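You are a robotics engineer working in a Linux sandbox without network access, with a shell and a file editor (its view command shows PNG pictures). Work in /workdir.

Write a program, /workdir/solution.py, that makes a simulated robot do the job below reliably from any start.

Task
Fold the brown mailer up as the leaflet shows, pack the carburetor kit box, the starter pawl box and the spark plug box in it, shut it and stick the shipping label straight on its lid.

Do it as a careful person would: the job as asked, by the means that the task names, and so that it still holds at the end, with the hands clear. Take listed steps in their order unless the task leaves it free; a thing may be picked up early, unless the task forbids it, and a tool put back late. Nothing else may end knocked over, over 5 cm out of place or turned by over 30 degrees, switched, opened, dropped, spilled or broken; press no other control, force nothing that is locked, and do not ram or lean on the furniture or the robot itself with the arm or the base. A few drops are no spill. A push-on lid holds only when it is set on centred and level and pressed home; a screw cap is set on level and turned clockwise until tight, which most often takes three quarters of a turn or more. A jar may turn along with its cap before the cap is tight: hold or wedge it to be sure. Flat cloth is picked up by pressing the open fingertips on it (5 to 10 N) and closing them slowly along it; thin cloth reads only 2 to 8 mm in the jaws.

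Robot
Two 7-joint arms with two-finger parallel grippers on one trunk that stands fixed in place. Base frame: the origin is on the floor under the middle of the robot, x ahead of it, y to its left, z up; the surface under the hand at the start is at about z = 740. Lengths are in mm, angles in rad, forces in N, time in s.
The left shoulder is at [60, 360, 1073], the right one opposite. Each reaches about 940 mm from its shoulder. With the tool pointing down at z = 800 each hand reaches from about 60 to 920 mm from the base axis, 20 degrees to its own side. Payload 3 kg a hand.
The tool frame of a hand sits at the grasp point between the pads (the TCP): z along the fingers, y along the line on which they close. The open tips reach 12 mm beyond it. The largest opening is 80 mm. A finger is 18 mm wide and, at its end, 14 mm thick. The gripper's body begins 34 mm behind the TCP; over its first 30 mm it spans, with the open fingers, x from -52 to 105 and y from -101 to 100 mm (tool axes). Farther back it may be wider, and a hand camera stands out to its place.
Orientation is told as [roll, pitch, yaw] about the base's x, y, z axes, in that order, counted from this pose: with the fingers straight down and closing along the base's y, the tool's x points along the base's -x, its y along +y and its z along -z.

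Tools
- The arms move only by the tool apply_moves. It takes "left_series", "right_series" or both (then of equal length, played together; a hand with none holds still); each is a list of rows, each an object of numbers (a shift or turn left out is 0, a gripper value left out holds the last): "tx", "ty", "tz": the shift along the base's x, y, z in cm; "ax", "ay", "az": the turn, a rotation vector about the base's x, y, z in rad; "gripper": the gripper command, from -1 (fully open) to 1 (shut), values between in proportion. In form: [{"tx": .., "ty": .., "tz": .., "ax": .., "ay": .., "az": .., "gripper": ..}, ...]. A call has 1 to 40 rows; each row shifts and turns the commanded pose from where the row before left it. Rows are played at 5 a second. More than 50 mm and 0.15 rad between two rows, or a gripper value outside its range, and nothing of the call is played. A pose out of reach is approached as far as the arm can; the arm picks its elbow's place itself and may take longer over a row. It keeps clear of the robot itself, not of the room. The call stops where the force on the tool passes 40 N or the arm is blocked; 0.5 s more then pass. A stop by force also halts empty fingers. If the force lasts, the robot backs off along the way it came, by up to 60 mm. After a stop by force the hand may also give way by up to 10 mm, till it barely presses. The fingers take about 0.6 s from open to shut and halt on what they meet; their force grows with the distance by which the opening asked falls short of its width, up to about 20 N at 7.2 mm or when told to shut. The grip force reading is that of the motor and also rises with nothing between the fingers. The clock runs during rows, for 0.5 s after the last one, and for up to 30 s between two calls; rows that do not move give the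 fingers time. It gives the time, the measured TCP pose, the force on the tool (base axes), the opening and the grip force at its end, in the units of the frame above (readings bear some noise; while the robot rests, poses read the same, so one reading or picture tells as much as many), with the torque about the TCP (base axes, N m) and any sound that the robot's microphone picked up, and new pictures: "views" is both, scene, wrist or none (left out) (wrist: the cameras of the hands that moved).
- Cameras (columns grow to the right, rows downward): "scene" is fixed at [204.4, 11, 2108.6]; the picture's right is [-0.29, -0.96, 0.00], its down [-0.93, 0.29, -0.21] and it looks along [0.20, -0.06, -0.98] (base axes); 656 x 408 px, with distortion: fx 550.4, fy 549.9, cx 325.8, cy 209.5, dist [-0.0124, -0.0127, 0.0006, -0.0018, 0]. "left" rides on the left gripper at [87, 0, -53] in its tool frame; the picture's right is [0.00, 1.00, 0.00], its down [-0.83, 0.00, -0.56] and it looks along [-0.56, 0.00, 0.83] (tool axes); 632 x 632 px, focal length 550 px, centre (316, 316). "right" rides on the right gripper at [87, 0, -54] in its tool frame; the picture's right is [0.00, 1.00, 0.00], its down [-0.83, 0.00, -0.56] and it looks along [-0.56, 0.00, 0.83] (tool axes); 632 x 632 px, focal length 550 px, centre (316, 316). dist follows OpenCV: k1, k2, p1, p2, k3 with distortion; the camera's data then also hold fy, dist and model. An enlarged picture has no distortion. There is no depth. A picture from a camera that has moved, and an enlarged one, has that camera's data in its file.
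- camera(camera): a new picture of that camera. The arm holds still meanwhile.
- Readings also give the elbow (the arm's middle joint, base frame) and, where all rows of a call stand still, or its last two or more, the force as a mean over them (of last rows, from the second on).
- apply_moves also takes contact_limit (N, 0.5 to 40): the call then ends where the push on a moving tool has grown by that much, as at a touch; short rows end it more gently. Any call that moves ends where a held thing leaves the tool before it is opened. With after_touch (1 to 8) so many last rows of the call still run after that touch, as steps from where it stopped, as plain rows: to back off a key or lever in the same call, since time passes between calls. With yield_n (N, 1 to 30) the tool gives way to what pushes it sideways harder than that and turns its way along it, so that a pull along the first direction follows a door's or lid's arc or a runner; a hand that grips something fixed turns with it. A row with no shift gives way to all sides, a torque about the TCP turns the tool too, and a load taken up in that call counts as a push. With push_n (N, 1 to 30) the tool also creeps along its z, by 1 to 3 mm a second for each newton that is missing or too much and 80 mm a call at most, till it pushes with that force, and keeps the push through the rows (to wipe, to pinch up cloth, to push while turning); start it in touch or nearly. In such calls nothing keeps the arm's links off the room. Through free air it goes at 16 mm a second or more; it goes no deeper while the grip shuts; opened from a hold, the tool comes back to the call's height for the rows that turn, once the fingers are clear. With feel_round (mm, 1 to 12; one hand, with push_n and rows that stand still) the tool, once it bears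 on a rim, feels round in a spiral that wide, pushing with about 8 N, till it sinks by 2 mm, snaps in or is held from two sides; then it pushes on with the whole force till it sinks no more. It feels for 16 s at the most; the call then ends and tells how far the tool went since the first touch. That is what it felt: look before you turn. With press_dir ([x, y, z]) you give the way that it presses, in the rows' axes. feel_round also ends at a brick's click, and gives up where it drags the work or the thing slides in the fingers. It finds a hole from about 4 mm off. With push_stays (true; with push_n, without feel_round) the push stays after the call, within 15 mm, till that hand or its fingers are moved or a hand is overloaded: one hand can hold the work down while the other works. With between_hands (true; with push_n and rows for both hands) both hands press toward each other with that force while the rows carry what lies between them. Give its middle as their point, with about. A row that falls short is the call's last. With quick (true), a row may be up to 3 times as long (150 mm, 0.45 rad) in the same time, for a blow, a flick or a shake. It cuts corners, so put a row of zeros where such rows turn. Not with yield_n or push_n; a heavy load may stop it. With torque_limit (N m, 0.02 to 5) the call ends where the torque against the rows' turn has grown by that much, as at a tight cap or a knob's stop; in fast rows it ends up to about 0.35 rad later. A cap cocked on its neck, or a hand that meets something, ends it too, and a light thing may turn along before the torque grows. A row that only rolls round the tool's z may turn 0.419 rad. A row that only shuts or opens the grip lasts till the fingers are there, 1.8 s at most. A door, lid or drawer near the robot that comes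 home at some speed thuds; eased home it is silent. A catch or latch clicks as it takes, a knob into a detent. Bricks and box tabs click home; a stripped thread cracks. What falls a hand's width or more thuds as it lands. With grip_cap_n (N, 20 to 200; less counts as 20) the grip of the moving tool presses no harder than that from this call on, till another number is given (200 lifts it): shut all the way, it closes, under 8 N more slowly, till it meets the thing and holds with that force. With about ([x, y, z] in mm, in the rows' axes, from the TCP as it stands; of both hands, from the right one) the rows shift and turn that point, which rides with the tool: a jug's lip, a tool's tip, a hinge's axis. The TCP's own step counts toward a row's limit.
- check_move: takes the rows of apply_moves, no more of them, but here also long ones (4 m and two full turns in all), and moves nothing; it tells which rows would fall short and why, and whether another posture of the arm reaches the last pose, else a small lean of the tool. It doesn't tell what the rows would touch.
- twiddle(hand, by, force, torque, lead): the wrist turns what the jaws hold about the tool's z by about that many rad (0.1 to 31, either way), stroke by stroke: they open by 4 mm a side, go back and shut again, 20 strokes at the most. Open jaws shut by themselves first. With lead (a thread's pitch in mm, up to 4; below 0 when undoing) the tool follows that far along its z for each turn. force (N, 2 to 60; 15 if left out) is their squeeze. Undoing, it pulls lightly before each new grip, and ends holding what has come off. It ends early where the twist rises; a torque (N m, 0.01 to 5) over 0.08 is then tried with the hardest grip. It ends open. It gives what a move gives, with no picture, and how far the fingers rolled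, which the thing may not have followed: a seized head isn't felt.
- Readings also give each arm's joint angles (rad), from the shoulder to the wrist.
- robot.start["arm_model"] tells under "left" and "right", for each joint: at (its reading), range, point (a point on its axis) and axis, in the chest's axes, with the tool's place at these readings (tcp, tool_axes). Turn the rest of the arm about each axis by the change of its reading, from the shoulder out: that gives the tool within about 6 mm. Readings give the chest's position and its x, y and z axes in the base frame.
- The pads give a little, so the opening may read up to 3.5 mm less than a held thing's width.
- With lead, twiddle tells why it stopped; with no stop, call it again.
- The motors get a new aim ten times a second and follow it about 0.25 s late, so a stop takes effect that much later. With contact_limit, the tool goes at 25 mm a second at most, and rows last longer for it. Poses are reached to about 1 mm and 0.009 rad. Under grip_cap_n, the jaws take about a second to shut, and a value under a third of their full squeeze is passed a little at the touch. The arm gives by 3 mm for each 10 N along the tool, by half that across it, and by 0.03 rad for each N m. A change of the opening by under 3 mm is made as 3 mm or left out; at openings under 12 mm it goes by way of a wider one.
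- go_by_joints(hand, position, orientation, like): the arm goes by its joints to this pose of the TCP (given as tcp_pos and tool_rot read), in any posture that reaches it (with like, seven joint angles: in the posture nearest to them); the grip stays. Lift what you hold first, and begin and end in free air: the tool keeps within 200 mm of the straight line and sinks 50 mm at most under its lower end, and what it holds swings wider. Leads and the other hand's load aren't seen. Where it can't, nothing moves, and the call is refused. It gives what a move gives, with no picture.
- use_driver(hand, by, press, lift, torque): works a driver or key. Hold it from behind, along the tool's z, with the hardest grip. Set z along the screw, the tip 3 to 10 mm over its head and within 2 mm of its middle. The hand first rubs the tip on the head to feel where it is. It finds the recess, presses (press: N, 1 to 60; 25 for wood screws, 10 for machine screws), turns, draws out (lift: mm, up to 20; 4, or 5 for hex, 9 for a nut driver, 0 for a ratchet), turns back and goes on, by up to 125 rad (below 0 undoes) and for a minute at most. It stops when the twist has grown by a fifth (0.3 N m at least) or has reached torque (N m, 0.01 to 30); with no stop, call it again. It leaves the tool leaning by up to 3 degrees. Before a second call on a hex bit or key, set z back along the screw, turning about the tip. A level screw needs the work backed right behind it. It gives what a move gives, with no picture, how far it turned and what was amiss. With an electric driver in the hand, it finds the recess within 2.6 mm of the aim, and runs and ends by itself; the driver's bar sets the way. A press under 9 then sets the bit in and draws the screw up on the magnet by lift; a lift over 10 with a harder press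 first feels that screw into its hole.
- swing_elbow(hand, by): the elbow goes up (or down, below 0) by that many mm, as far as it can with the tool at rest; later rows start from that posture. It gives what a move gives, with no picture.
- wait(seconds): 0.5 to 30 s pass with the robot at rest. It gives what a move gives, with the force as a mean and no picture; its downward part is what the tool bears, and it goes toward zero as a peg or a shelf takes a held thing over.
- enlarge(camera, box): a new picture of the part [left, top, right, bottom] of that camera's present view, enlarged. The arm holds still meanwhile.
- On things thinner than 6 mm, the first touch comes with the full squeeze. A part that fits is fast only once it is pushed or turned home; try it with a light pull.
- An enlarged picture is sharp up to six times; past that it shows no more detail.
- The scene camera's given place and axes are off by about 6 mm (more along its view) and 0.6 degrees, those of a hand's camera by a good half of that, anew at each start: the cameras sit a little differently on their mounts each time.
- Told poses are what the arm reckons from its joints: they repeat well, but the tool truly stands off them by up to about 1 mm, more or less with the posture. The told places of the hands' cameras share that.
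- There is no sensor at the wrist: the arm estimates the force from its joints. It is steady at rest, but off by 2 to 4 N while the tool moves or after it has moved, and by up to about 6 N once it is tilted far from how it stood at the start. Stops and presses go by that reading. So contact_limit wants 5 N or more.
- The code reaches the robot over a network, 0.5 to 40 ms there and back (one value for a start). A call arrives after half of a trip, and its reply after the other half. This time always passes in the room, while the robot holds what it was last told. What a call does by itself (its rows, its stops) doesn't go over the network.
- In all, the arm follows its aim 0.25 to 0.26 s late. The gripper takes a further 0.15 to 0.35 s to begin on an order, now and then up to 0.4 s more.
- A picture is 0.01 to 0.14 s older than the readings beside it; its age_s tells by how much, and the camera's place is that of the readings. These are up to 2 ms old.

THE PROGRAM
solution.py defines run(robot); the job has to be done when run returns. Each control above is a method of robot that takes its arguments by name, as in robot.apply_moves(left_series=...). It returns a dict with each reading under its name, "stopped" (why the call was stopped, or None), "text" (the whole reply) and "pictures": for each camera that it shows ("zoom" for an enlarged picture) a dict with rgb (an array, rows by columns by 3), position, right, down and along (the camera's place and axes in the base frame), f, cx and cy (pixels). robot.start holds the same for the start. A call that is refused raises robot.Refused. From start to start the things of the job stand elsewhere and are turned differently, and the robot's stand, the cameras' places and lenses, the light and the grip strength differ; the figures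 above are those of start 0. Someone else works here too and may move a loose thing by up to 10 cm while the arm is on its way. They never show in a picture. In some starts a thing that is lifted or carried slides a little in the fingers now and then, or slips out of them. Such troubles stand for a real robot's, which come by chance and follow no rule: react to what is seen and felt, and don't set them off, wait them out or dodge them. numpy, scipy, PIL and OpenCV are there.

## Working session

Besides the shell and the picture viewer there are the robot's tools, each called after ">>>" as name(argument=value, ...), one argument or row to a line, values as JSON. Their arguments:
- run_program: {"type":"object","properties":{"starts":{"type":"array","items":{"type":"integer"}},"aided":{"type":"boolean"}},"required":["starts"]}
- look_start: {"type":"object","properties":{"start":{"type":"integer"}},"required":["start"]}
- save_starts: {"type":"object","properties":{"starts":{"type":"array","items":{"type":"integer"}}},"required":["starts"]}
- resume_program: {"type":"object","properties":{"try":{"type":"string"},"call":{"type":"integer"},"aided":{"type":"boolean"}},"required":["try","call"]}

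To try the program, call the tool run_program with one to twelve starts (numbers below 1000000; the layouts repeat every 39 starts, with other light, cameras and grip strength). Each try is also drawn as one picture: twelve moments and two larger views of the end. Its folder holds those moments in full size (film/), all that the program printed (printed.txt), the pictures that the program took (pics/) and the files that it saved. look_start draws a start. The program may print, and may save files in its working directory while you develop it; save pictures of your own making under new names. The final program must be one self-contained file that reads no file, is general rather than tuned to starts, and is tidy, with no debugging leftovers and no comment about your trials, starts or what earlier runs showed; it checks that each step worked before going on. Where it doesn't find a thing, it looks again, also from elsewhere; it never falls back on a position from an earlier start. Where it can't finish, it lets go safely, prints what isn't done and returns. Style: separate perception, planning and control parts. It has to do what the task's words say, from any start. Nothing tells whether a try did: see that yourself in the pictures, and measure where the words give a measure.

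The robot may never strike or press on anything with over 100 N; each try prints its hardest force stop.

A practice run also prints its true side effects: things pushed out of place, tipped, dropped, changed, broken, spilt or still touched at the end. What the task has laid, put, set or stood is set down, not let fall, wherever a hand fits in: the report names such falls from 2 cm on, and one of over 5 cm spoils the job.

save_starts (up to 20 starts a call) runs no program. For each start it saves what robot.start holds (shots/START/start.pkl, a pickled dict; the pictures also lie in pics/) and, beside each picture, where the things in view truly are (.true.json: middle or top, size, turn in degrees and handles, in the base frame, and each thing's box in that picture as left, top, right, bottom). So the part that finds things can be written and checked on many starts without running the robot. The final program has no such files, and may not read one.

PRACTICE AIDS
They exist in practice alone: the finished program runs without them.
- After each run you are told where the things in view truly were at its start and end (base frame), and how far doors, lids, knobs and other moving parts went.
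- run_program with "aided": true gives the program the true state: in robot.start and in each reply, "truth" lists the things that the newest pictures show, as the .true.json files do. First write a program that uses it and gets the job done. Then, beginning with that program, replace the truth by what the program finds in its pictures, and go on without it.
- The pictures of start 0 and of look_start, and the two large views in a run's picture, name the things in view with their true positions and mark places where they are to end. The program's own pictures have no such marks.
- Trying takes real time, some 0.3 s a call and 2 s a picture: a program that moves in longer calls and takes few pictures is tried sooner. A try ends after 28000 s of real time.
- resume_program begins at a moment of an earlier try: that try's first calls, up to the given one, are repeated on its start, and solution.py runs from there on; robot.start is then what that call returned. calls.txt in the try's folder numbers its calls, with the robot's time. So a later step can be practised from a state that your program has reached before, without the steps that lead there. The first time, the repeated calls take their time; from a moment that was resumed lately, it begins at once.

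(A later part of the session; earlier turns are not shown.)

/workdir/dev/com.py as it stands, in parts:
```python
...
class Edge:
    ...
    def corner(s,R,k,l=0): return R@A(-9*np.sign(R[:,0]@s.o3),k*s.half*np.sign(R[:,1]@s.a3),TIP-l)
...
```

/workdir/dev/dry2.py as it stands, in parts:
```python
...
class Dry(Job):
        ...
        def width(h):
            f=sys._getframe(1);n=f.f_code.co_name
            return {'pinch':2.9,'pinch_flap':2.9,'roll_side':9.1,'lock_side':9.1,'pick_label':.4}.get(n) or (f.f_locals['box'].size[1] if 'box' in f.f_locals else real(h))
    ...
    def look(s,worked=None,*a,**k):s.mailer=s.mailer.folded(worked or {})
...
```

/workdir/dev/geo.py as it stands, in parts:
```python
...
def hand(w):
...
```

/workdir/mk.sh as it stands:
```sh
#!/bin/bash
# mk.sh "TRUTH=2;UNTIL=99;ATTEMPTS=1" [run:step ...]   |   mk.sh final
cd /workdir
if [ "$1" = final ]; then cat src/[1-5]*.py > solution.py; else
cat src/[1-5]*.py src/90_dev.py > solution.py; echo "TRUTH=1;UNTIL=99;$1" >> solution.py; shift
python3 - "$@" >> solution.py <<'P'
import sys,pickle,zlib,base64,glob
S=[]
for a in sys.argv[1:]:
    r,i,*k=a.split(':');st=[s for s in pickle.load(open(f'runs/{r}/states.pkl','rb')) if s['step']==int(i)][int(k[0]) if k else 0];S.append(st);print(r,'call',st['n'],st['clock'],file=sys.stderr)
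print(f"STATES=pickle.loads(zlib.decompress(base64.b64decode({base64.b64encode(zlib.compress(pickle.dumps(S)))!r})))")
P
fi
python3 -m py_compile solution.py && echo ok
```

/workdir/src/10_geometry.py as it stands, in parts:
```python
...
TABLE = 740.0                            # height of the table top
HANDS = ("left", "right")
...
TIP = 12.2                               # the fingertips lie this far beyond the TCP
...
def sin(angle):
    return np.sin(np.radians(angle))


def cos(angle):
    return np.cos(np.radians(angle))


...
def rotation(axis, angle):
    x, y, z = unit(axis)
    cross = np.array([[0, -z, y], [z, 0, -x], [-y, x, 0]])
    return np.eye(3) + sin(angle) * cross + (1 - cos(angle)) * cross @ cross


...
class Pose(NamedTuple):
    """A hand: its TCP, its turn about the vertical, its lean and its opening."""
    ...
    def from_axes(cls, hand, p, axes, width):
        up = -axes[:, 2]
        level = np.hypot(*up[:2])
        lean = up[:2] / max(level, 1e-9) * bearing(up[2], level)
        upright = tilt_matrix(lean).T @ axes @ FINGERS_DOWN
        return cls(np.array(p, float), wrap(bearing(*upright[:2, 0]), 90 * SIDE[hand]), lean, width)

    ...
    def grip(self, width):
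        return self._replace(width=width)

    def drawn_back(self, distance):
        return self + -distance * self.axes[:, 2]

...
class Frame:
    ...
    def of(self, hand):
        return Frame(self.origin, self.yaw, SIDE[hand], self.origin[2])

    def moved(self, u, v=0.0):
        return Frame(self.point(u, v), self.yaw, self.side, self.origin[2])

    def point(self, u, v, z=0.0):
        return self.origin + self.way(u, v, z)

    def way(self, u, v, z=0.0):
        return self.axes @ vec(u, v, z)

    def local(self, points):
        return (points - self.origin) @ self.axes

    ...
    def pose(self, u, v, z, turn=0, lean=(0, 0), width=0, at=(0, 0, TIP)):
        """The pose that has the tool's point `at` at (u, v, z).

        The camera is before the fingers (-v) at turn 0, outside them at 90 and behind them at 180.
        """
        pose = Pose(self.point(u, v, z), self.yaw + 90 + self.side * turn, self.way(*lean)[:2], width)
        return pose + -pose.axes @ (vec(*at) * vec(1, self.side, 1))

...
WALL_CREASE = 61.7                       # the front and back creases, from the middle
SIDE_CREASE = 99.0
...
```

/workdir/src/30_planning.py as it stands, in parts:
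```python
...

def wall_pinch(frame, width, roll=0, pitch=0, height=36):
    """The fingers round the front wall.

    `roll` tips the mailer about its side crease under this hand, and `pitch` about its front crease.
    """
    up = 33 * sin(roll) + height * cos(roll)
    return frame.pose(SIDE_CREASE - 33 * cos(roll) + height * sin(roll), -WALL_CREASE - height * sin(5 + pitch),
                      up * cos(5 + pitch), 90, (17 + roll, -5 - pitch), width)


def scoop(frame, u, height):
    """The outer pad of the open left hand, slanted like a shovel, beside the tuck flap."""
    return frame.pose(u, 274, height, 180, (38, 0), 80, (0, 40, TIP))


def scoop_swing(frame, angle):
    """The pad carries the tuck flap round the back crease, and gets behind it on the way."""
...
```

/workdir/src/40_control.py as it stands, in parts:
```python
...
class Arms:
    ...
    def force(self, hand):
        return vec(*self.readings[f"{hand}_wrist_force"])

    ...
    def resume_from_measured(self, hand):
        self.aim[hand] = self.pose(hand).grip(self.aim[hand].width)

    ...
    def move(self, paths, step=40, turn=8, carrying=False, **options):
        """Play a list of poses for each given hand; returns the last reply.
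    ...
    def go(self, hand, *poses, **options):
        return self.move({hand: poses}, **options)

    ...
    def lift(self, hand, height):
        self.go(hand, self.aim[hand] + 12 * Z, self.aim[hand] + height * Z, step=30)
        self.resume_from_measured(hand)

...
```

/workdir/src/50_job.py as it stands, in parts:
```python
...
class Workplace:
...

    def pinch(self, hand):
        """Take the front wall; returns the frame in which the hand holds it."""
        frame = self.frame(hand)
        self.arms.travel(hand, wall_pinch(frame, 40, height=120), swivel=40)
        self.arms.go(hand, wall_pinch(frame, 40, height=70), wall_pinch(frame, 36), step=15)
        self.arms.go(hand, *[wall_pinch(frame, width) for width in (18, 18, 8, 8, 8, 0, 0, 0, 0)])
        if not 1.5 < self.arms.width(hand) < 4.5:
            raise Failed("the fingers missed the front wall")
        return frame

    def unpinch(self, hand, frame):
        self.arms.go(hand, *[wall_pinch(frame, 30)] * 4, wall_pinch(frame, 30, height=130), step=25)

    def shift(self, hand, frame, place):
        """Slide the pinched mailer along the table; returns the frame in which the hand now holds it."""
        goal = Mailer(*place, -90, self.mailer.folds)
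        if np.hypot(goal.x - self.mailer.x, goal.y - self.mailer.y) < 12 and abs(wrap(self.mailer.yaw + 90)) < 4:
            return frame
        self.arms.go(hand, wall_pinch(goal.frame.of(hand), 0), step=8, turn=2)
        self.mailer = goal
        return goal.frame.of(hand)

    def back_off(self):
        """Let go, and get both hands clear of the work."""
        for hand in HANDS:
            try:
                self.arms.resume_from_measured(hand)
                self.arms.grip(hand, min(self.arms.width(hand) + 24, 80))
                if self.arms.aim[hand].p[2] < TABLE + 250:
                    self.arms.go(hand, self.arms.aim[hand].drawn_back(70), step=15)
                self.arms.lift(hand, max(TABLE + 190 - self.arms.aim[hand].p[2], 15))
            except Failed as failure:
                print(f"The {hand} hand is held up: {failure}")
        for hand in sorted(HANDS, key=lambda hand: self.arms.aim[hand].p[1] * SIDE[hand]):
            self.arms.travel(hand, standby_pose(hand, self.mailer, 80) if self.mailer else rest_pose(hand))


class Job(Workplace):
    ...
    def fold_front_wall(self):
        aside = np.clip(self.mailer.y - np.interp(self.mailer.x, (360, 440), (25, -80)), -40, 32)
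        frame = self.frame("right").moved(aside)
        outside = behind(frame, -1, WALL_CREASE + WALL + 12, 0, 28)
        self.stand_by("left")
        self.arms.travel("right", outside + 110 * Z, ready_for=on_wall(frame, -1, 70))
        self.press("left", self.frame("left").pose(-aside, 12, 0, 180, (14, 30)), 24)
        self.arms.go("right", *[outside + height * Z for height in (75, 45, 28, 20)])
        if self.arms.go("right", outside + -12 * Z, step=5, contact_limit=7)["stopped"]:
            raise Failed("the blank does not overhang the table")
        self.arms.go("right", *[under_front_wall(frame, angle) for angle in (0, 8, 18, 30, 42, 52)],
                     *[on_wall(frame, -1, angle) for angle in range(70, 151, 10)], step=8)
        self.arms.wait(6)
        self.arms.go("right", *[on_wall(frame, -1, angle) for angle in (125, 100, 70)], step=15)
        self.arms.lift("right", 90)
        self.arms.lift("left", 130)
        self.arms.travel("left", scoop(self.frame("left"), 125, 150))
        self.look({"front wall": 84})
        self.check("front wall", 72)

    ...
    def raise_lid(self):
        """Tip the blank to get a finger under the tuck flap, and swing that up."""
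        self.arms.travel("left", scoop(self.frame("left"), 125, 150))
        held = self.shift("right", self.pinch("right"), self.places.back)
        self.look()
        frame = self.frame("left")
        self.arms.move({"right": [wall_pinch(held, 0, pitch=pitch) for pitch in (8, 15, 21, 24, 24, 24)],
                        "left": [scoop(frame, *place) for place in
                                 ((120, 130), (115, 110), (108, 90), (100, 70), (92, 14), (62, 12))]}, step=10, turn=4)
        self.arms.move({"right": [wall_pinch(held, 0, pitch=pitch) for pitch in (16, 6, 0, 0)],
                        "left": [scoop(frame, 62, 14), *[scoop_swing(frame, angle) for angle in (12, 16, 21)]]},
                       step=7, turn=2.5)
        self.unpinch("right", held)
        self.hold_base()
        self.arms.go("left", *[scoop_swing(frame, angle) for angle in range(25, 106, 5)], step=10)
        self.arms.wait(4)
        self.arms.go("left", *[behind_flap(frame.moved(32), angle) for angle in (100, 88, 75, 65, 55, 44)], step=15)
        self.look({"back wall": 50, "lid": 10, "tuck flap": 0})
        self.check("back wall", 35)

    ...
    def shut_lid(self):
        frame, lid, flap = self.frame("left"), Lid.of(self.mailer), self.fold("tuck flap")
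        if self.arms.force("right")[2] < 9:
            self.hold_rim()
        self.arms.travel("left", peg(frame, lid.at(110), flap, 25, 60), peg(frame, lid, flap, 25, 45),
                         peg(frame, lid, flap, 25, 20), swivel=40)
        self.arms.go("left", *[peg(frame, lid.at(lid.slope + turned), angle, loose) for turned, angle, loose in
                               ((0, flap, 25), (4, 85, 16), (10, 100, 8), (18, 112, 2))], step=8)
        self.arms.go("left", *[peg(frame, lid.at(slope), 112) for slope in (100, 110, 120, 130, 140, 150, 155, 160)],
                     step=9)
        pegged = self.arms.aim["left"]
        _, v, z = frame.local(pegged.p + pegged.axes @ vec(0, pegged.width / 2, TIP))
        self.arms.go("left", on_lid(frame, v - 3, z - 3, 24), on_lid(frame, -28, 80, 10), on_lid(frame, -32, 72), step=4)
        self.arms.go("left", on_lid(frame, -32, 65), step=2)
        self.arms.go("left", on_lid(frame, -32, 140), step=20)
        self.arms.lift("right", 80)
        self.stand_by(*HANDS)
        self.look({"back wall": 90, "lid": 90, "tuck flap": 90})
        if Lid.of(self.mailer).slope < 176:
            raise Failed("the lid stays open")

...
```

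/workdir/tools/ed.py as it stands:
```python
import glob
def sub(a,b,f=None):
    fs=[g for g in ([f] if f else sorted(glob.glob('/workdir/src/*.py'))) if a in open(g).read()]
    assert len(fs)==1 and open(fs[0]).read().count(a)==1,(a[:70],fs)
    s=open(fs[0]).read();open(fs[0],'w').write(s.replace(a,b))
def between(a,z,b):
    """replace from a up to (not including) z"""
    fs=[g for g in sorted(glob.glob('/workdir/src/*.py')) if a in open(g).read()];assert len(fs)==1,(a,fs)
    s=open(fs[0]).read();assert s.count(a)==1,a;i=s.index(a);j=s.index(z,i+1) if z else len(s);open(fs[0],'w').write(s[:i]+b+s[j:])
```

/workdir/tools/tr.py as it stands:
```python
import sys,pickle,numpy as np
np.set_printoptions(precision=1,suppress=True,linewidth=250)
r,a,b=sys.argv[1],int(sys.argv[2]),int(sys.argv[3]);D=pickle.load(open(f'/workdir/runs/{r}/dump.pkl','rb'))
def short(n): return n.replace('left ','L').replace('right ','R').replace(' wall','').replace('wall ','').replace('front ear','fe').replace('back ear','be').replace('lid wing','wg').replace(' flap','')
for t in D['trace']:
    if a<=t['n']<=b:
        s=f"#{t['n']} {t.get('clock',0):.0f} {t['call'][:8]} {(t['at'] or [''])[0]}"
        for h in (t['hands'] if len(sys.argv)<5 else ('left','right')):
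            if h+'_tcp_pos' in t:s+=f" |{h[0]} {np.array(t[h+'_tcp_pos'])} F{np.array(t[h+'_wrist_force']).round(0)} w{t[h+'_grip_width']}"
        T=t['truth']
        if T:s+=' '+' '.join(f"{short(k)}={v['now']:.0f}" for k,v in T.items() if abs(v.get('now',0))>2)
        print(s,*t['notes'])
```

>>> resume_program(
  try="066_start2",
  call=70,
  aided=true,
)

```text
start 2: the program ran to its end; ended at 192 s after 57 calls; force stops 0; side effects: none; picture: runs/067_start2/film.png
truly, at the start (base frame, mm): brown mailer middle [526.0, -13.0, 741.0], turned -68.0 degrees; carburetor kit box middle [377.0, 276.0, 748.0], turned -76.0 degrees; brown mailer inside top [530.0, -12.0, 743.0], turned -68.0 degrees; starter pawl box middle [704.0, 293.0, 748.0], turned -164.0 degrees; spark plug box middle [547.0, 339.0, 751.0], turned -137.0 degrees; shipping label middle [689.0, -279.0, 815.0], turned -122.0 degrees; brown mailer right wall top middle [590.0, -167.0, 741.0], turned to 0.0 degrees (shut 90.0, open 0.0); brown mailer right outer wall middle [576.0, -134.0, 741.0], turned to 0.0 degrees (shut 90.0, open 0.0); brown mailer right inner wall middle [603.0, -200.0, 741.0], turned to 0.0 degrees (shut 90.0, open 0.0); brown mailer right back ear middle [659.0, -91.0, 741.0], turned to 0.0 degrees (shut 90.0, open 0.0); label feeder middle [717.0, -296.0, 777.0], turned -122.0 degrees; brown mailer back wall middle [613.0, 23.0, 741.0], turned to -0.0 degrees (shut 90.0, open 0.0); brown mailer right lid wing middle [742.0, -44.0, 741.0], turned to 0.0 degrees (shut 90.0, open 0.0); brown mailer left inner wall middle [449.0, 174.0, 741.0], turned to 0.0 degrees (shut 90.0, open 0.0); brown mailer front wall middle [440.0, -49.0, 741.0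], turned to 0.0 degrees (shut 90.0, open 0.0); brown mailer left wall top middle [463.0, 141.0, 741.0], turned to 0.0 degrees (shut 90.0, open 0.0)
truly, at the end (base frame, mm): brown mailer middle [404.0, -17.0, 742.0], turned -91.0 degrees; carburetor kit box middle [453.0, 421.0, 748.0], turned -76.0 degrees; brown mailer inside top [408.0, -17.0, 743.0], turned -91.0 degrees; starter pawl box middle [704.0, 293.0, 748.0], turned -164.0 degrees; spark plug box middle [547.0, 339.0, 751.0], turned -137.0 degrees; shipping label middle [689.0, -279.0, 815.0], turned -122.0 degrees; brown mailer left inner wall middle [407.0, 185.0, 742.0], turned to -0.0 degrees (shut 90.0, open 0.0); brown mailer right inner wall middle [402.0, -220.0, 742.0], turned to -0.0 degrees (shut 90.0, open 0.0); brown mailer left wall top middle [406.0, 149.0, 742.0], turned to 0.1 degrees (shut 90.0, open 0.0); brown mailer right wall top middle [402.0, -184.0, 742.0], turned to 0.1 degrees (shut 90.0, open 0.0); brown mailer right back ear middle [495.0, -141.0, 742.0], turned to 0.7 degrees (shut 90.0, open 0.0); brown mailer left back ear middle [498.0, 104.0, 742.0], turned to 0.2 degrees (shut 90.0, open 0.0); brown mailer left outer wall middle [406.0, 114.0, 742.0], turned to 0.1 degrees (shut 90.0, open 0.0); brown mailer right outer wall middle [402.0, -148.0, 742.0], turned to 0.5 degrees (shut 90.0, open 0.0); brown mailer left front ear middle [337.0, 106.0, 772.0], turned to -6.9 degrees (shut 90.0, open 0.0); brown mailer right front ear middle [334.0, -139.0, 772.0], turned to -6.9 degrees (shut 90.0, open 0.0)
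truly, parts that move: brown mailer right wall top turns from 90 (shut) to 0 (open) degrees: 0 at the start, 0 to 0.1 on the way, 0.1 at the end; brown mailer right outer wall turns from 90 (shut) to 0 (open) degrees: 0 at the start, 0 to 0.8 on the way, 0.5 at the end; brown mailer right inner wall turns from 90 (shut) to 0 (open) degrees: 0 at the start, 0 to 0 on the way, -0 at the end; brown mailer right back ear turns from 90 (shut) to 0 (open) degrees: 0 at the start, 0 to 0.7 on the way, 0.7 at the end; brown mailer back wall turns from 90 (shut) to 0 (open) degrees: -0 at the start, -0 to -0 on the way, -0 at the end; brown mailer right lid wing turns from 90 (shut) to 0 (open) degrees: 0 at the start, 0 to 0.6 on the way, 0.6 at the end; brown mailer left inner wall turns from 90 (shut) to 0 (open) degrees: 0 at the start, 0 to 0 on the way, -0 at the end; brown mailer front wall turns from 90 (shut) to 0 (open) degrees: 0 at the start, 0 to 143.6 on the way, 83.7 at the end
Trying to raise the lid: the back wall stays at -0 degrees
The left hand is held up: a pose is out of reach
undone ['raise the lid'] 192s
```

>>> resume_program(
  try="066_start19",
  call=107,
  aided=true,
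)

```text
start 19: the program ran to its end; ended at 233 s after 35 calls; force stops 1, the hardest at 40 N; side effects: none; picture: runs/068_start19/film.png
truly, at the start (base frame, mm): brown mailer middle [637.0, 59.0, 741.0], turned -178.0 degrees; carburetor kit box middle [640.0, 311.0, 748.0], turned 56.0 degrees; brown mailer inside top [637.0, 55.0, 743.0], turned -178.0 degrees; starter pawl box middle [740.0, 338.0, 748.0], turned -146.0 degrees; spark plug box middle [531.0, 309.0, 751.0], turned -118.0 degrees; shipping label middle [668.0, -390.0, 815.0], turned -90.0 degrees; brown mailer right lid wing middle [532.0, -132.0, 741.0], turned to 0.0 degrees (shut 90.0, open 0.0); brown mailer lid middle [644.0, -127.0, 741.0], turned to -0.0 degrees (shut 90.0, open 0.0); brown mailer tuck flap middle [647.0, -216.0, 741.0], turned to -0.0 degrees (shut 90.0, open 0.0); brown mailer right back ear middle [518.0, -38.0, 741.0], turned to 0.0 degrees (shut 90.0, open 0.0); brown mailer back wall middle [640.0, -35.0, 741.0], turned to -0.0 degrees (shut 90.0, open 0.0); brown mailer left lid wing middle [755.0, -124.0, 741.0], turned to 0.0 degrees (shut 90.0, open 0.0); brown mailer right front ear middle [511.0, 148.0, 741.0], turned to -0.0 degrees (shut 90.0, open 0.0); label feeder middle [701.0, -390.0, 777.0], turned -90.0 degrees; brown mailer left back ear middle [763.0, -29.0, 741.0], turned to 0.0 degrees (shut 90.0, open 0.0); brown mailer right outer wall middle [506.0, 55.0, 741.0], turned to 0.0 degrees (shut 90.0, open 0.0)
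truly, at the end (base frame, mm): brown mailer middle [472.0, -2.0, 742.0], turned -91.0 degrees; carburetor kit box middle [631.0, 398.0, 748.0], turned 56.0 degrees; brown mailer inside top [476.0, -2.0, 743.0], turned -91.0 degrees; starter pawl box middle [740.0, 338.0, 748.0], turned -146.0 degrees; spark plug box middle [490.0, 338.0, 751.0], turned -118.0 degrees; shipping label middle [668.0, -390.0, 815.0], turned -90.0 degrees; brown mailer left inner wall middle [475.0, 200.0, 742.0], turned to 0.1 degrees (shut 90.0, open 0.0); brown mailer right inner wall middle [470.0, -205.0, 743.0], turned to 0.0 degrees (shut 90.0, open 0.0); brown mailer left wall top middle [475.0, 164.0, 742.0], turned to 0.1 degrees (shut 90.0, open 0.0); brown mailer right wall top middle [470.0, -169.0, 742.0], turned to -0.0 degrees (shut 90.0, open 0.0); brown mailer left front ear middle [408.0, 121.0, 772.0], turned to -0.8 degrees (shut 90.0, open 0.0); brown mailer right front ear middle [405.0, -124.0, 772.0], turned to -0.8 degrees (shut 90.0, open 0.0); brown mailer left outer wall middle [474.0, 129.0, 742.0], turned to 0.0 degrees (shut 90.0, open 0.0); brown mailer right outer wall middle [471.0, -133.0, 742.0], turned to 0.6 degrees (shut 90.0, open 0.0); brown mailer right back ear middle [563.0, -126.0, 742.0], turned to 0.7 degrees (shut 90.0, open 0.0); brown mailer left back ear middle [567.0, 119.0, 742.0], turned to 0.1 degrees (shut 90.0, open 0.0)
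truly, parts that move: brown mailer right lid wing turns from 90 (shut) to 0 (open) degrees: 0 at the start, 0 to 0.7 on the way, 0.7 at the end; brown mailer lid turns from 90 (shut) to 0 (open) degrees: -0 at the start, -0 to -0 on the way, 0 at the end; brown mailer tuck flap turns from 90 (shut) to 0 (open) degrees: -0 at the start, -0 to -0 on the way, 0 at the end; brown mailer right back ear turns from 90 (shut) to 0 (open) degrees: 0 at the start, 0 to 0.7 on the way, 0.7 at the end; brown mailer back wall turns from 90 (shut) to 0 (open) degrees: -0 at the start, -0 to -0 on the way, -0 at the end; brown mailer left lid wing turns from 90 (shut) to 0 (open) degrees: 0 at the start, 0 to 0.1 on the way, 0.1 at the end; brown mailer right front ear turns from 90 (shut) to 0 (open) degrees: -0 at the start, -13.3 to -0 on the way, -0.8 at the end; brown mailer left back ear turns from 90 (shut) to 0 (open) degrees: 0 at the start, 0 to 0.1 on the way, 0.1 at the end
Trying to raise the lid: the back wall stays at -0 degrees
The left hand is held up: a pose is out of reach
The right hand is held up: stopped in row 1 (right hand): the force on the tool passed its limit at 40 N (the readings are from after the stop); the commanded pose is now the measured one
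undone ['raise the lid'] 233s
```

```bash
cd /workdir; ls -d runs/06[7-9]*; for r in runs/06[7-9]*; do echo == $r; stat -c %y $r/solution.py $r/log.txt; cat $r/log.txt; done
```

```text
runs/067_start2
runs/068_start19
== runs/067_start2
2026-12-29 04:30:46.496452972 +0000
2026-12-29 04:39:46.267854493 +0000
#71 86s --- 2 fold the front wall up
#92 124s true 403.7 -13.7 -90.0 front=84 Rfe=-7 Lfe=-7
#92 124s --- 3 raise the lid
#101 134s true 403.3 -14.7 -90.6 front=85 Rfe=-7 Lfe=-7
#115 171s true 404.3 -15.3 -91.1 front=84 Rfe=-7 Lfe=-7
#115 171s FAILED the back wall stays at -0 degrees
#117 174s ['back_off:1457'] left hand out of reach, approached as far as the arm can: row 3 (row 3: the arm is stretched; short by 5.0 mm and 0.0 ra
== runs/068_start19
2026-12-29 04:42:22.582234064 +0000
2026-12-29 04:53:28.207302822 +0000
#108 165s --- 3 raise the lid
#118 176s true 471.7 -1.0 -90.6 front=85
#132 215s true 472.3 -1.3 -91.1 front=82
#132 215s FAILED the back wall stays at -0 degrees
#134 218s ['back_off:1457'] left hand out of reach, approached as far as the arm can: row 3 (row 3: the arm is stretched; short by 6.0 mm and 0.0 ra
#135 219s ['back_off:1455'] STOP stopped in row 1 (right hand): the force on the tool passed its limit at 40 N (the readings are from after the stop); the commanded pose is now the me
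```

```bash
cd /workdir; python3 tools/tr.py 067_start2 80 108 b | cut -c1-230;  python3 tools/tr.py 068_start19 112 122 b | cut -c1-230; ls runs/067_start2/film runs/067_start2/pics
```

```text
#80 101 apply_mo fold_front_wall:1612 |l [422.1 -30.3 757.7] F[-2. -2. 25.] w0.0 |r [251.9 -33.5 766.6] F[1. 1. 0.] w14.0 
#81 103 apply_mo fold_front_wall:1613 |l [422.1 -30.3 757.7] F[-2. -2. 26.] w0.0 |r [251.7 -33.5 734.5] F[0. 1. 0.] w14.0 
#82 110 apply_mo fold_front_wall:1615 |l [422.1 -30.3 757.7] F[-2. -2. 25.] w0.0 |r [369.8 -33.  781.5] F[-7. -2. 14.] w14.0 front=141 Rfe=-11 Lfe=-11
#83 116 wait fold_front_wall:1617 |l [422.2 -30.2 757.7] F[-1. -2. 25.] w0.0 |r [371.  -33.  780.4] F[-5. -2. 10.] w14.0 front=144 Rfe=-20 Lfe=-20
#84 118 apply_mo fold_front_wall:1618 |l [422.2 -30.2 757.7] F[-1.  0. 25.] w0.0 |r [306.9 -33.2 797.6] F[ 2.  0. -0.] w14.0 front=84 Rfe=-7 Lfe=-7
#85 119 apply_mo fold_front_wall:1619 |l [422.2 -30.2 757.7] F[-1. -0. 24.] w0.0 |r [307.6 -32.6 887.1] F[-0. -0. -0.] w14.0 front=84 Rfe=-7 Lfe=-7
#86 120 apply_mo fold_front_wall:1620 |l [420.3 -27.6 879.3] F[-0. -1. -2.] w0.0 |r [307.8 -32.7 887.6] F[0. 0. 0.] w14.0 front=84 Rfe=-7 Lfe=-7
#87 122 apply_mo fold_front_wall:1621 |l [419.9 -28.  879.5] F[ 0. -1.  1.] w80.0 |r [307.7 -33.1 887.8] F[0. 0. 0.] w14.0 front=84 Rfe=-7 Lfe=-7
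#88 123 go_by_jo fold_front_wall:1621 |l [623.8  63.4 915.2] F[-1.  0. -1.] w80.0 |r [307.8 -33.  887.8] F[1. 1. 1.] w14.0 front=84 Rfe=-7 Lfe=-7
#89 124 go_by_jo fold_front_wall:1621 |l [678.6  87.2 924.6] F[-1.  0. -2.] w80.0 |r [307.8 -33.1 887.7] F[ 1.  0. -0.] w14.0 front=84 Rfe=-7 Lfe=-7
#90 0 enlarge look:1387 front=84 Rfe=-7 Lfe=-7
#91 0 camera look:1387 front=84 Rfe=-7 Lfe=-7
#92 0 camera look:1387 front=84 Rfe=-7 Lfe=-7
#93 125 go_by_jo raise_lid:1630 |l [678.4  87.4 924.6] F[-2.  0. -2.] w80.0 |r [307.8 -33.  887.8] F[ 0.  0. -0.] w14.0 front=84 Rfe=-7 Lfe=-7
#94 126 apply_mo pinch:1431 |l [678.3  87.1 924.6] F[-2.  0. -2.] w80.0 |r [307.8 -33.  887.8] F[ 1.  0. -0.] w40.0 front=84 Rfe=-7 Lfe=-7
#95 128 go_by_jo pinch:1431 |l [678.4  87.  924.6] F[-1.  1. -2.] w80.0 |r [327.4 -76.8 873. ] F[1. 2. 0.] w40.0 Rfe=-7 front=84 Lfe=-7
#96 129 go_by_jo pinch:1431 |l [678.4  87.1 924.6] F[ 0. -0. -0.] w80.0 |r [330.6 -83.3 870.8] F[0. 0. 0.] w40.0 Rfe=-7 front=84 Lfe=-7
#97 131 apply_mo pinch:1432 |l [678.3  87.1 924.7] F[ 0.  0. -1.] w80.0 |r [337.3 -83.5 786.9] F[ 1. -1. -0.] w36.1 Rfe=-7 front=84 Lfe=-7
#98 134 apply_mo pinch:1433 |l [678.3  87.1 924.6] F[ 0.  0. -1.] w80.0 |r [337.3 -83.6 786.9] F[ 1. -0. -1.] w2.8 Rfe=-7 front=85 Lfe=-7
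#99 0 enlarge look:1387 Rfe=-7 front=85 Lfe=-7
#100 0 camera look:1387 Rfe=-7 front=85 Lfe=-7
#101 0 camera look:1387 Rfe=-7 front=85 Lfe=-7
#102 139 apply_mo raise_lid:1634 |l [677.7  20.1 785.7] F[-0.  1. -1.] w80.0 |r [318.9 -83.  782.2] F[ 2. -0.  3.] w3.0 Rfe=-7 front=61
#103 142 apply_mo raise_lid:1637 |l [671.7  27.  836.6] F[-0.  1. -1.] w80.0 |r [338.1 -83.5 787.2] F[ 1. -0.  2.] w2.8 Rfe=-7 front=85 Lfe=-7
#104 145 apply_mo unpinch:1439 |l [672.1  27.  835.9] F[-1.  0. -2.] w80.0 |r [330.2 -83.  880.7] F[ 1.  0. -0.] w29.9 Rfe=-7 front=84
#105 146 apply_mo press:1424 |l [672.2  27.1 836. ] F[-1.  0. -1.] w80.0 |r [330.2 -83.3 880.6] F[ 1.  0. -0.] w0.0 Rfe=-7 front=84
#106 149 go_by_jo press:1424 |l [672.2  27.1 836. ] F[-1. -0. -1.] w80.0 |r [371.6   6.4 877.2] F[ 0.  0. -0.] w0.0 front=84 Lfe=-7 Rfe=-7
#107 150 apply_mo press:1425 |l [672.2  27.  836.1] F[-1.  0. -1.] w80.0 |r [371.4   5.4 773.3] F[-0.  1. -0.] w0.0 front=84 Lfe=-7 Rfe=-7
#108 153 apply_mo press:1426 |l [671.9  27.  836.3] F[-1.  0. -1.] w80.0 |r [371.9   5.4 756.2] F[-0. -8. 25.] w0.0 front=84 Lfe=-7 Rfe=-7
#112 170 go_by_jo pinch:1431 |l [782.2  91.5 924.1] F[ 0. -0.  1.] w80.0 |r [428.2 -64.4 871.3] F[-2.  2.  1.] w40.0 front=82
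#113 171 apply_mo pinch:1432 |l [782.1  91.8 924.1] F[-0. -0.  0.] w80.0 |r [435.3 -64.5 787.5] F[-1.  2.  2.] w36.0 front=82
#114 175 apply_mo pinch:1433 |l [782.2  91.8 924. ] F[-0. -0.  0.] w80.0 |r [435.4 -64.6 787.6] F[-2.  1.  2.] w2.8 front=85
#115 176 apply_mo shift:1446 |l [782.3  91.8 923.9] F[-0. -0.  0.] w80.0 |r [404.9 -69.1 787.7] F[1. 2. 1.] w2.8 front=85
#116 0 enlarge look:1387 front=85
#117 0 camera look:1387 front=85
#118 0 camera look:1387 front=85
#119 182 apply_mo raise_lid:1634 |l [746.6  34.3 785.8] F[-1.  1. -2.] w80.0 |r [386.2 -68.5 782.3] F[-2.  1.  3.] w2.8 front=61
#120 185 apply_mo raise_lid:1637 |l [740.2  40.3 835.6] F[ 0. -0.  0.] w80.0 |r [405.4 -69.2 787.7] F[-0.  2.  4.] w2.8 front=85
#121 188 apply_mo unpinch:1439 |l [740.6  40.1 836.1] F[-0.  0.  0.] w80.0 |r [397.3 -69.2 880.2] F[ 0.  1. -1.] w29.8 front=82
#122 189 apply_mo press:1424 |l [740.6  40.1 836.1] F[0. 0. 0.] w80.0 |r [397.1 -69.4 880.1] F[ 0.  0. -1.] w0.0 front=82
runs/067_start2/film:
00_0s.png
01_17s.png
02_35s.png
03_47s.png
04_65s.png
05_78s.png
06_93s.png
07_109s.png
08_131s.png
09_149s.png
10_181s.png
11_192s.png

runs/067_start2/pics:
084_right.json
084_right.png
085_scene.json
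085_scene.png
109_zoom.json
109_zoom.png
110_left.json
110_left.png
111_right.json
111_right.png
119_zoom.json
119_zoom.png
120_left.json
120_left.png
121_right.json
121_right.png
137_zoom.json
137_zoom.png
138_left.json
138_left.png
139_right.json
139_right.png
```

```bash
cd /workdir && cat > /tmp/e1.py <<'E'
exec(open('/workdir/tools/ed.py').read())
between('def wall_pinch','def scoop(','''def wall_pinch(frame, width, roll=0, height=36):
    """The fingers round the front wall; `roll` tips the mailer about its side crease under this hand."""
    return frame.pose(SIDE_CREASE - 33 * cos(roll) + height * sin(roll), -WALL_CREASE - height * sin(5),
                      33 * sin(roll) + height * cos(roll), 90, (17 + roll, -5), width)


def tipping_blank(frame, pinch, angle):
    """The right hand's pinch with the blank tipped onto its far right corner."""
    pivot, turn = frame.point(142, 219), rotation(frame.way(-0.55, 0.83), angle)
    return Pose.from_axes("right", pivot + turn @ (pinch.p - pivot), turn @ pinch.axes, pinch.width)


''')
sub("return frame.pose(u, 274, height, 180, (38, 0), 80, (0, 40, TIP))","return frame.pose(u, 277, height, 180, (38, 0), 80, (0, 40, TIP))")
sub('''.pose(-aside, 12, 0, 180, (14, 30)), 24)''','''.pose(-aside, 21, 0, 180, (14, 26)), 27)''')
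sub('''    def pinch(self, hand):
        """Take the front wall; returns the frame in which the hand holds it."""
        frame = self.frame(hand)''','''    def pinch(self, hand, across=0):
        """Take the front wall; returns the frame in which the hand holds it."""
        frame = self.frame(hand).moved(-across)''')
sub('''        self.arms.go(hand, wall_pinch(goal.frame.of(hand), 0), step=8, turn=2)
        self.mailer = goal
        return goal.frame.of(hand)''','''        frame = goal.frame.of(hand).moved(*self.frame(hand).local(frame.origin)[:2])
        self.arms.go(hand, wall_pinch(frame, 0), step=8, turn=2)
        self.mailer = goal
        return frame''')
between('''        held = self.shift("right", self.pinch("right"), self.places.back)''','''        self.unpinch("right", held)''','''        held = self.shift("right", self.pinch("right", 126), self.places.back)
        self.look()
        frame, tipped = self.frame("left"), functools.partial(tipping_blank, self.frame("right"), wall_pinch(held, 0))
        self.arms.move({"right": [tipped(angle) for angle in (4, 8, 12, 15, 15, 15)],
                        "left": [scoop(frame, *place) for place in
                                 ((120, 130), (115, 110), (108, 90), (100, 70), (90, 14), (60, 12))]}, step=10, turn=4)
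        self.arms.move({"right": [tipped(angle) for angle in (10, 5, 2, 0)],
                        "left": [scoop(frame, 62, 14), *[scoop_swing(frame, angle) for angle in (12, 16, 21)]]},
                       step=7, turn=2.5)
''')
between('''            try:
                self.arms.resume_from_measured(hand)
                self.arms.grip''','''        for hand in sorted(HANDS, key=lambda hand: self.arms.aim[hand].p[1]''','''            try:
                self.arms.resume_from_measured(hand)
                if self.arms.force(hand)[2] > 9:
                    self.arms.go(hand, self.arms.aim[hand] + 12 * Z)
                self.arms.grip(hand, min(self.arms.width(hand) + 24, 80))
                if self.arms.aim[hand].p[2] < TABLE + 130:
                    self.arms.go(hand, self.arms.aim[hand].drawn_back(70), step=15)
                self.arms.lift(hand, max(TABLE + 190 - self.arms.aim[hand].p[2], 15))
            except Failed as failure:
                print(f"The {hand} hand is held up: {failure}")
''')
E
python3 /tmp/e1.py && OMP_NUM_THREADS=1 python3 dev/dry2.py all 2 5
```

```text
2.fold_front_wall:264 | r cam/hand 15@0,15@1(x39)
2.fold_front_wall:268 | r hand/arm 24@35
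3.press:71<hold_base:275 | r j7 2@28,6@14(x3)
3.raise_lid:291 | l hand/arm 19@28,23@14(x3)
3.raise_lid:293 | l hand/arm 18@28,21@14(x3)
4.fold_back_wall:303 | l blk/hand 9@0,9@1(x39)
```

```bash
cd /workdir && sed -i 's/peg(frame, lid.at(110), flap, 25, 60)/peg(frame, lid.at(85), flap, 25, 60)/' src/50_job.py && OMP_NUM_THREADS=1 python3 dev/dry2.py 35,34,8,14,28,2 17 18; ./mk.sh "TRUTH=2;ATTEMPTS=1"
```

```text
35 615s 324 calls [550.  60. 520.  60. 520.  60. 520. -40.] 
34 575s 292 calls [513.   14.8 483.   14.8 483.   14.8 483.  -40. ] 
8 601s 310 calls [502.5   1.9 472.5   1.9 472.5   1.9 472.5 -40. ] 
14 619s 318 calls [357.  30. 357.  30. 477.  60. 440. -40.] 
28 625s 323 calls [349. -30. 349. -30. 409.   0. 409. -40.] 
2 586s 299 calls [397.5 -13.  397.5 -13.  437.5 -13.  437.5 -40. ] 
17.shut_lid:459T | l reach -61@35,-29@34(x3) ; l j4 4@35 ; l f-/tuck flap 2@35,7@34
17.shut_lid:461 | l reach -221@8,-44@35(x3) ; l j4 0@8 ; arms -83@8 ; r hand/arm -64@8
17.shut_lid:463 | l reach -913@8 ; arms -64@8 ; l j2 0@8 ; r hand/arm -53@8 ; l j1 0@8
17.shut_lid:467 | l reach -916@8 ; l j1 0@8
17.shut_lid:468 | l reach -909@8 ; l j1 0@8
17.shut_lid:469 | l reach -905@8 ; l j1 0@8
17.stand_by:61<shut_lid:471T | l reach -913@8 ; l j2 0@8 ; l j4 0@8 ; arms -93@8 ; l hand/arm -63@8
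ok
```

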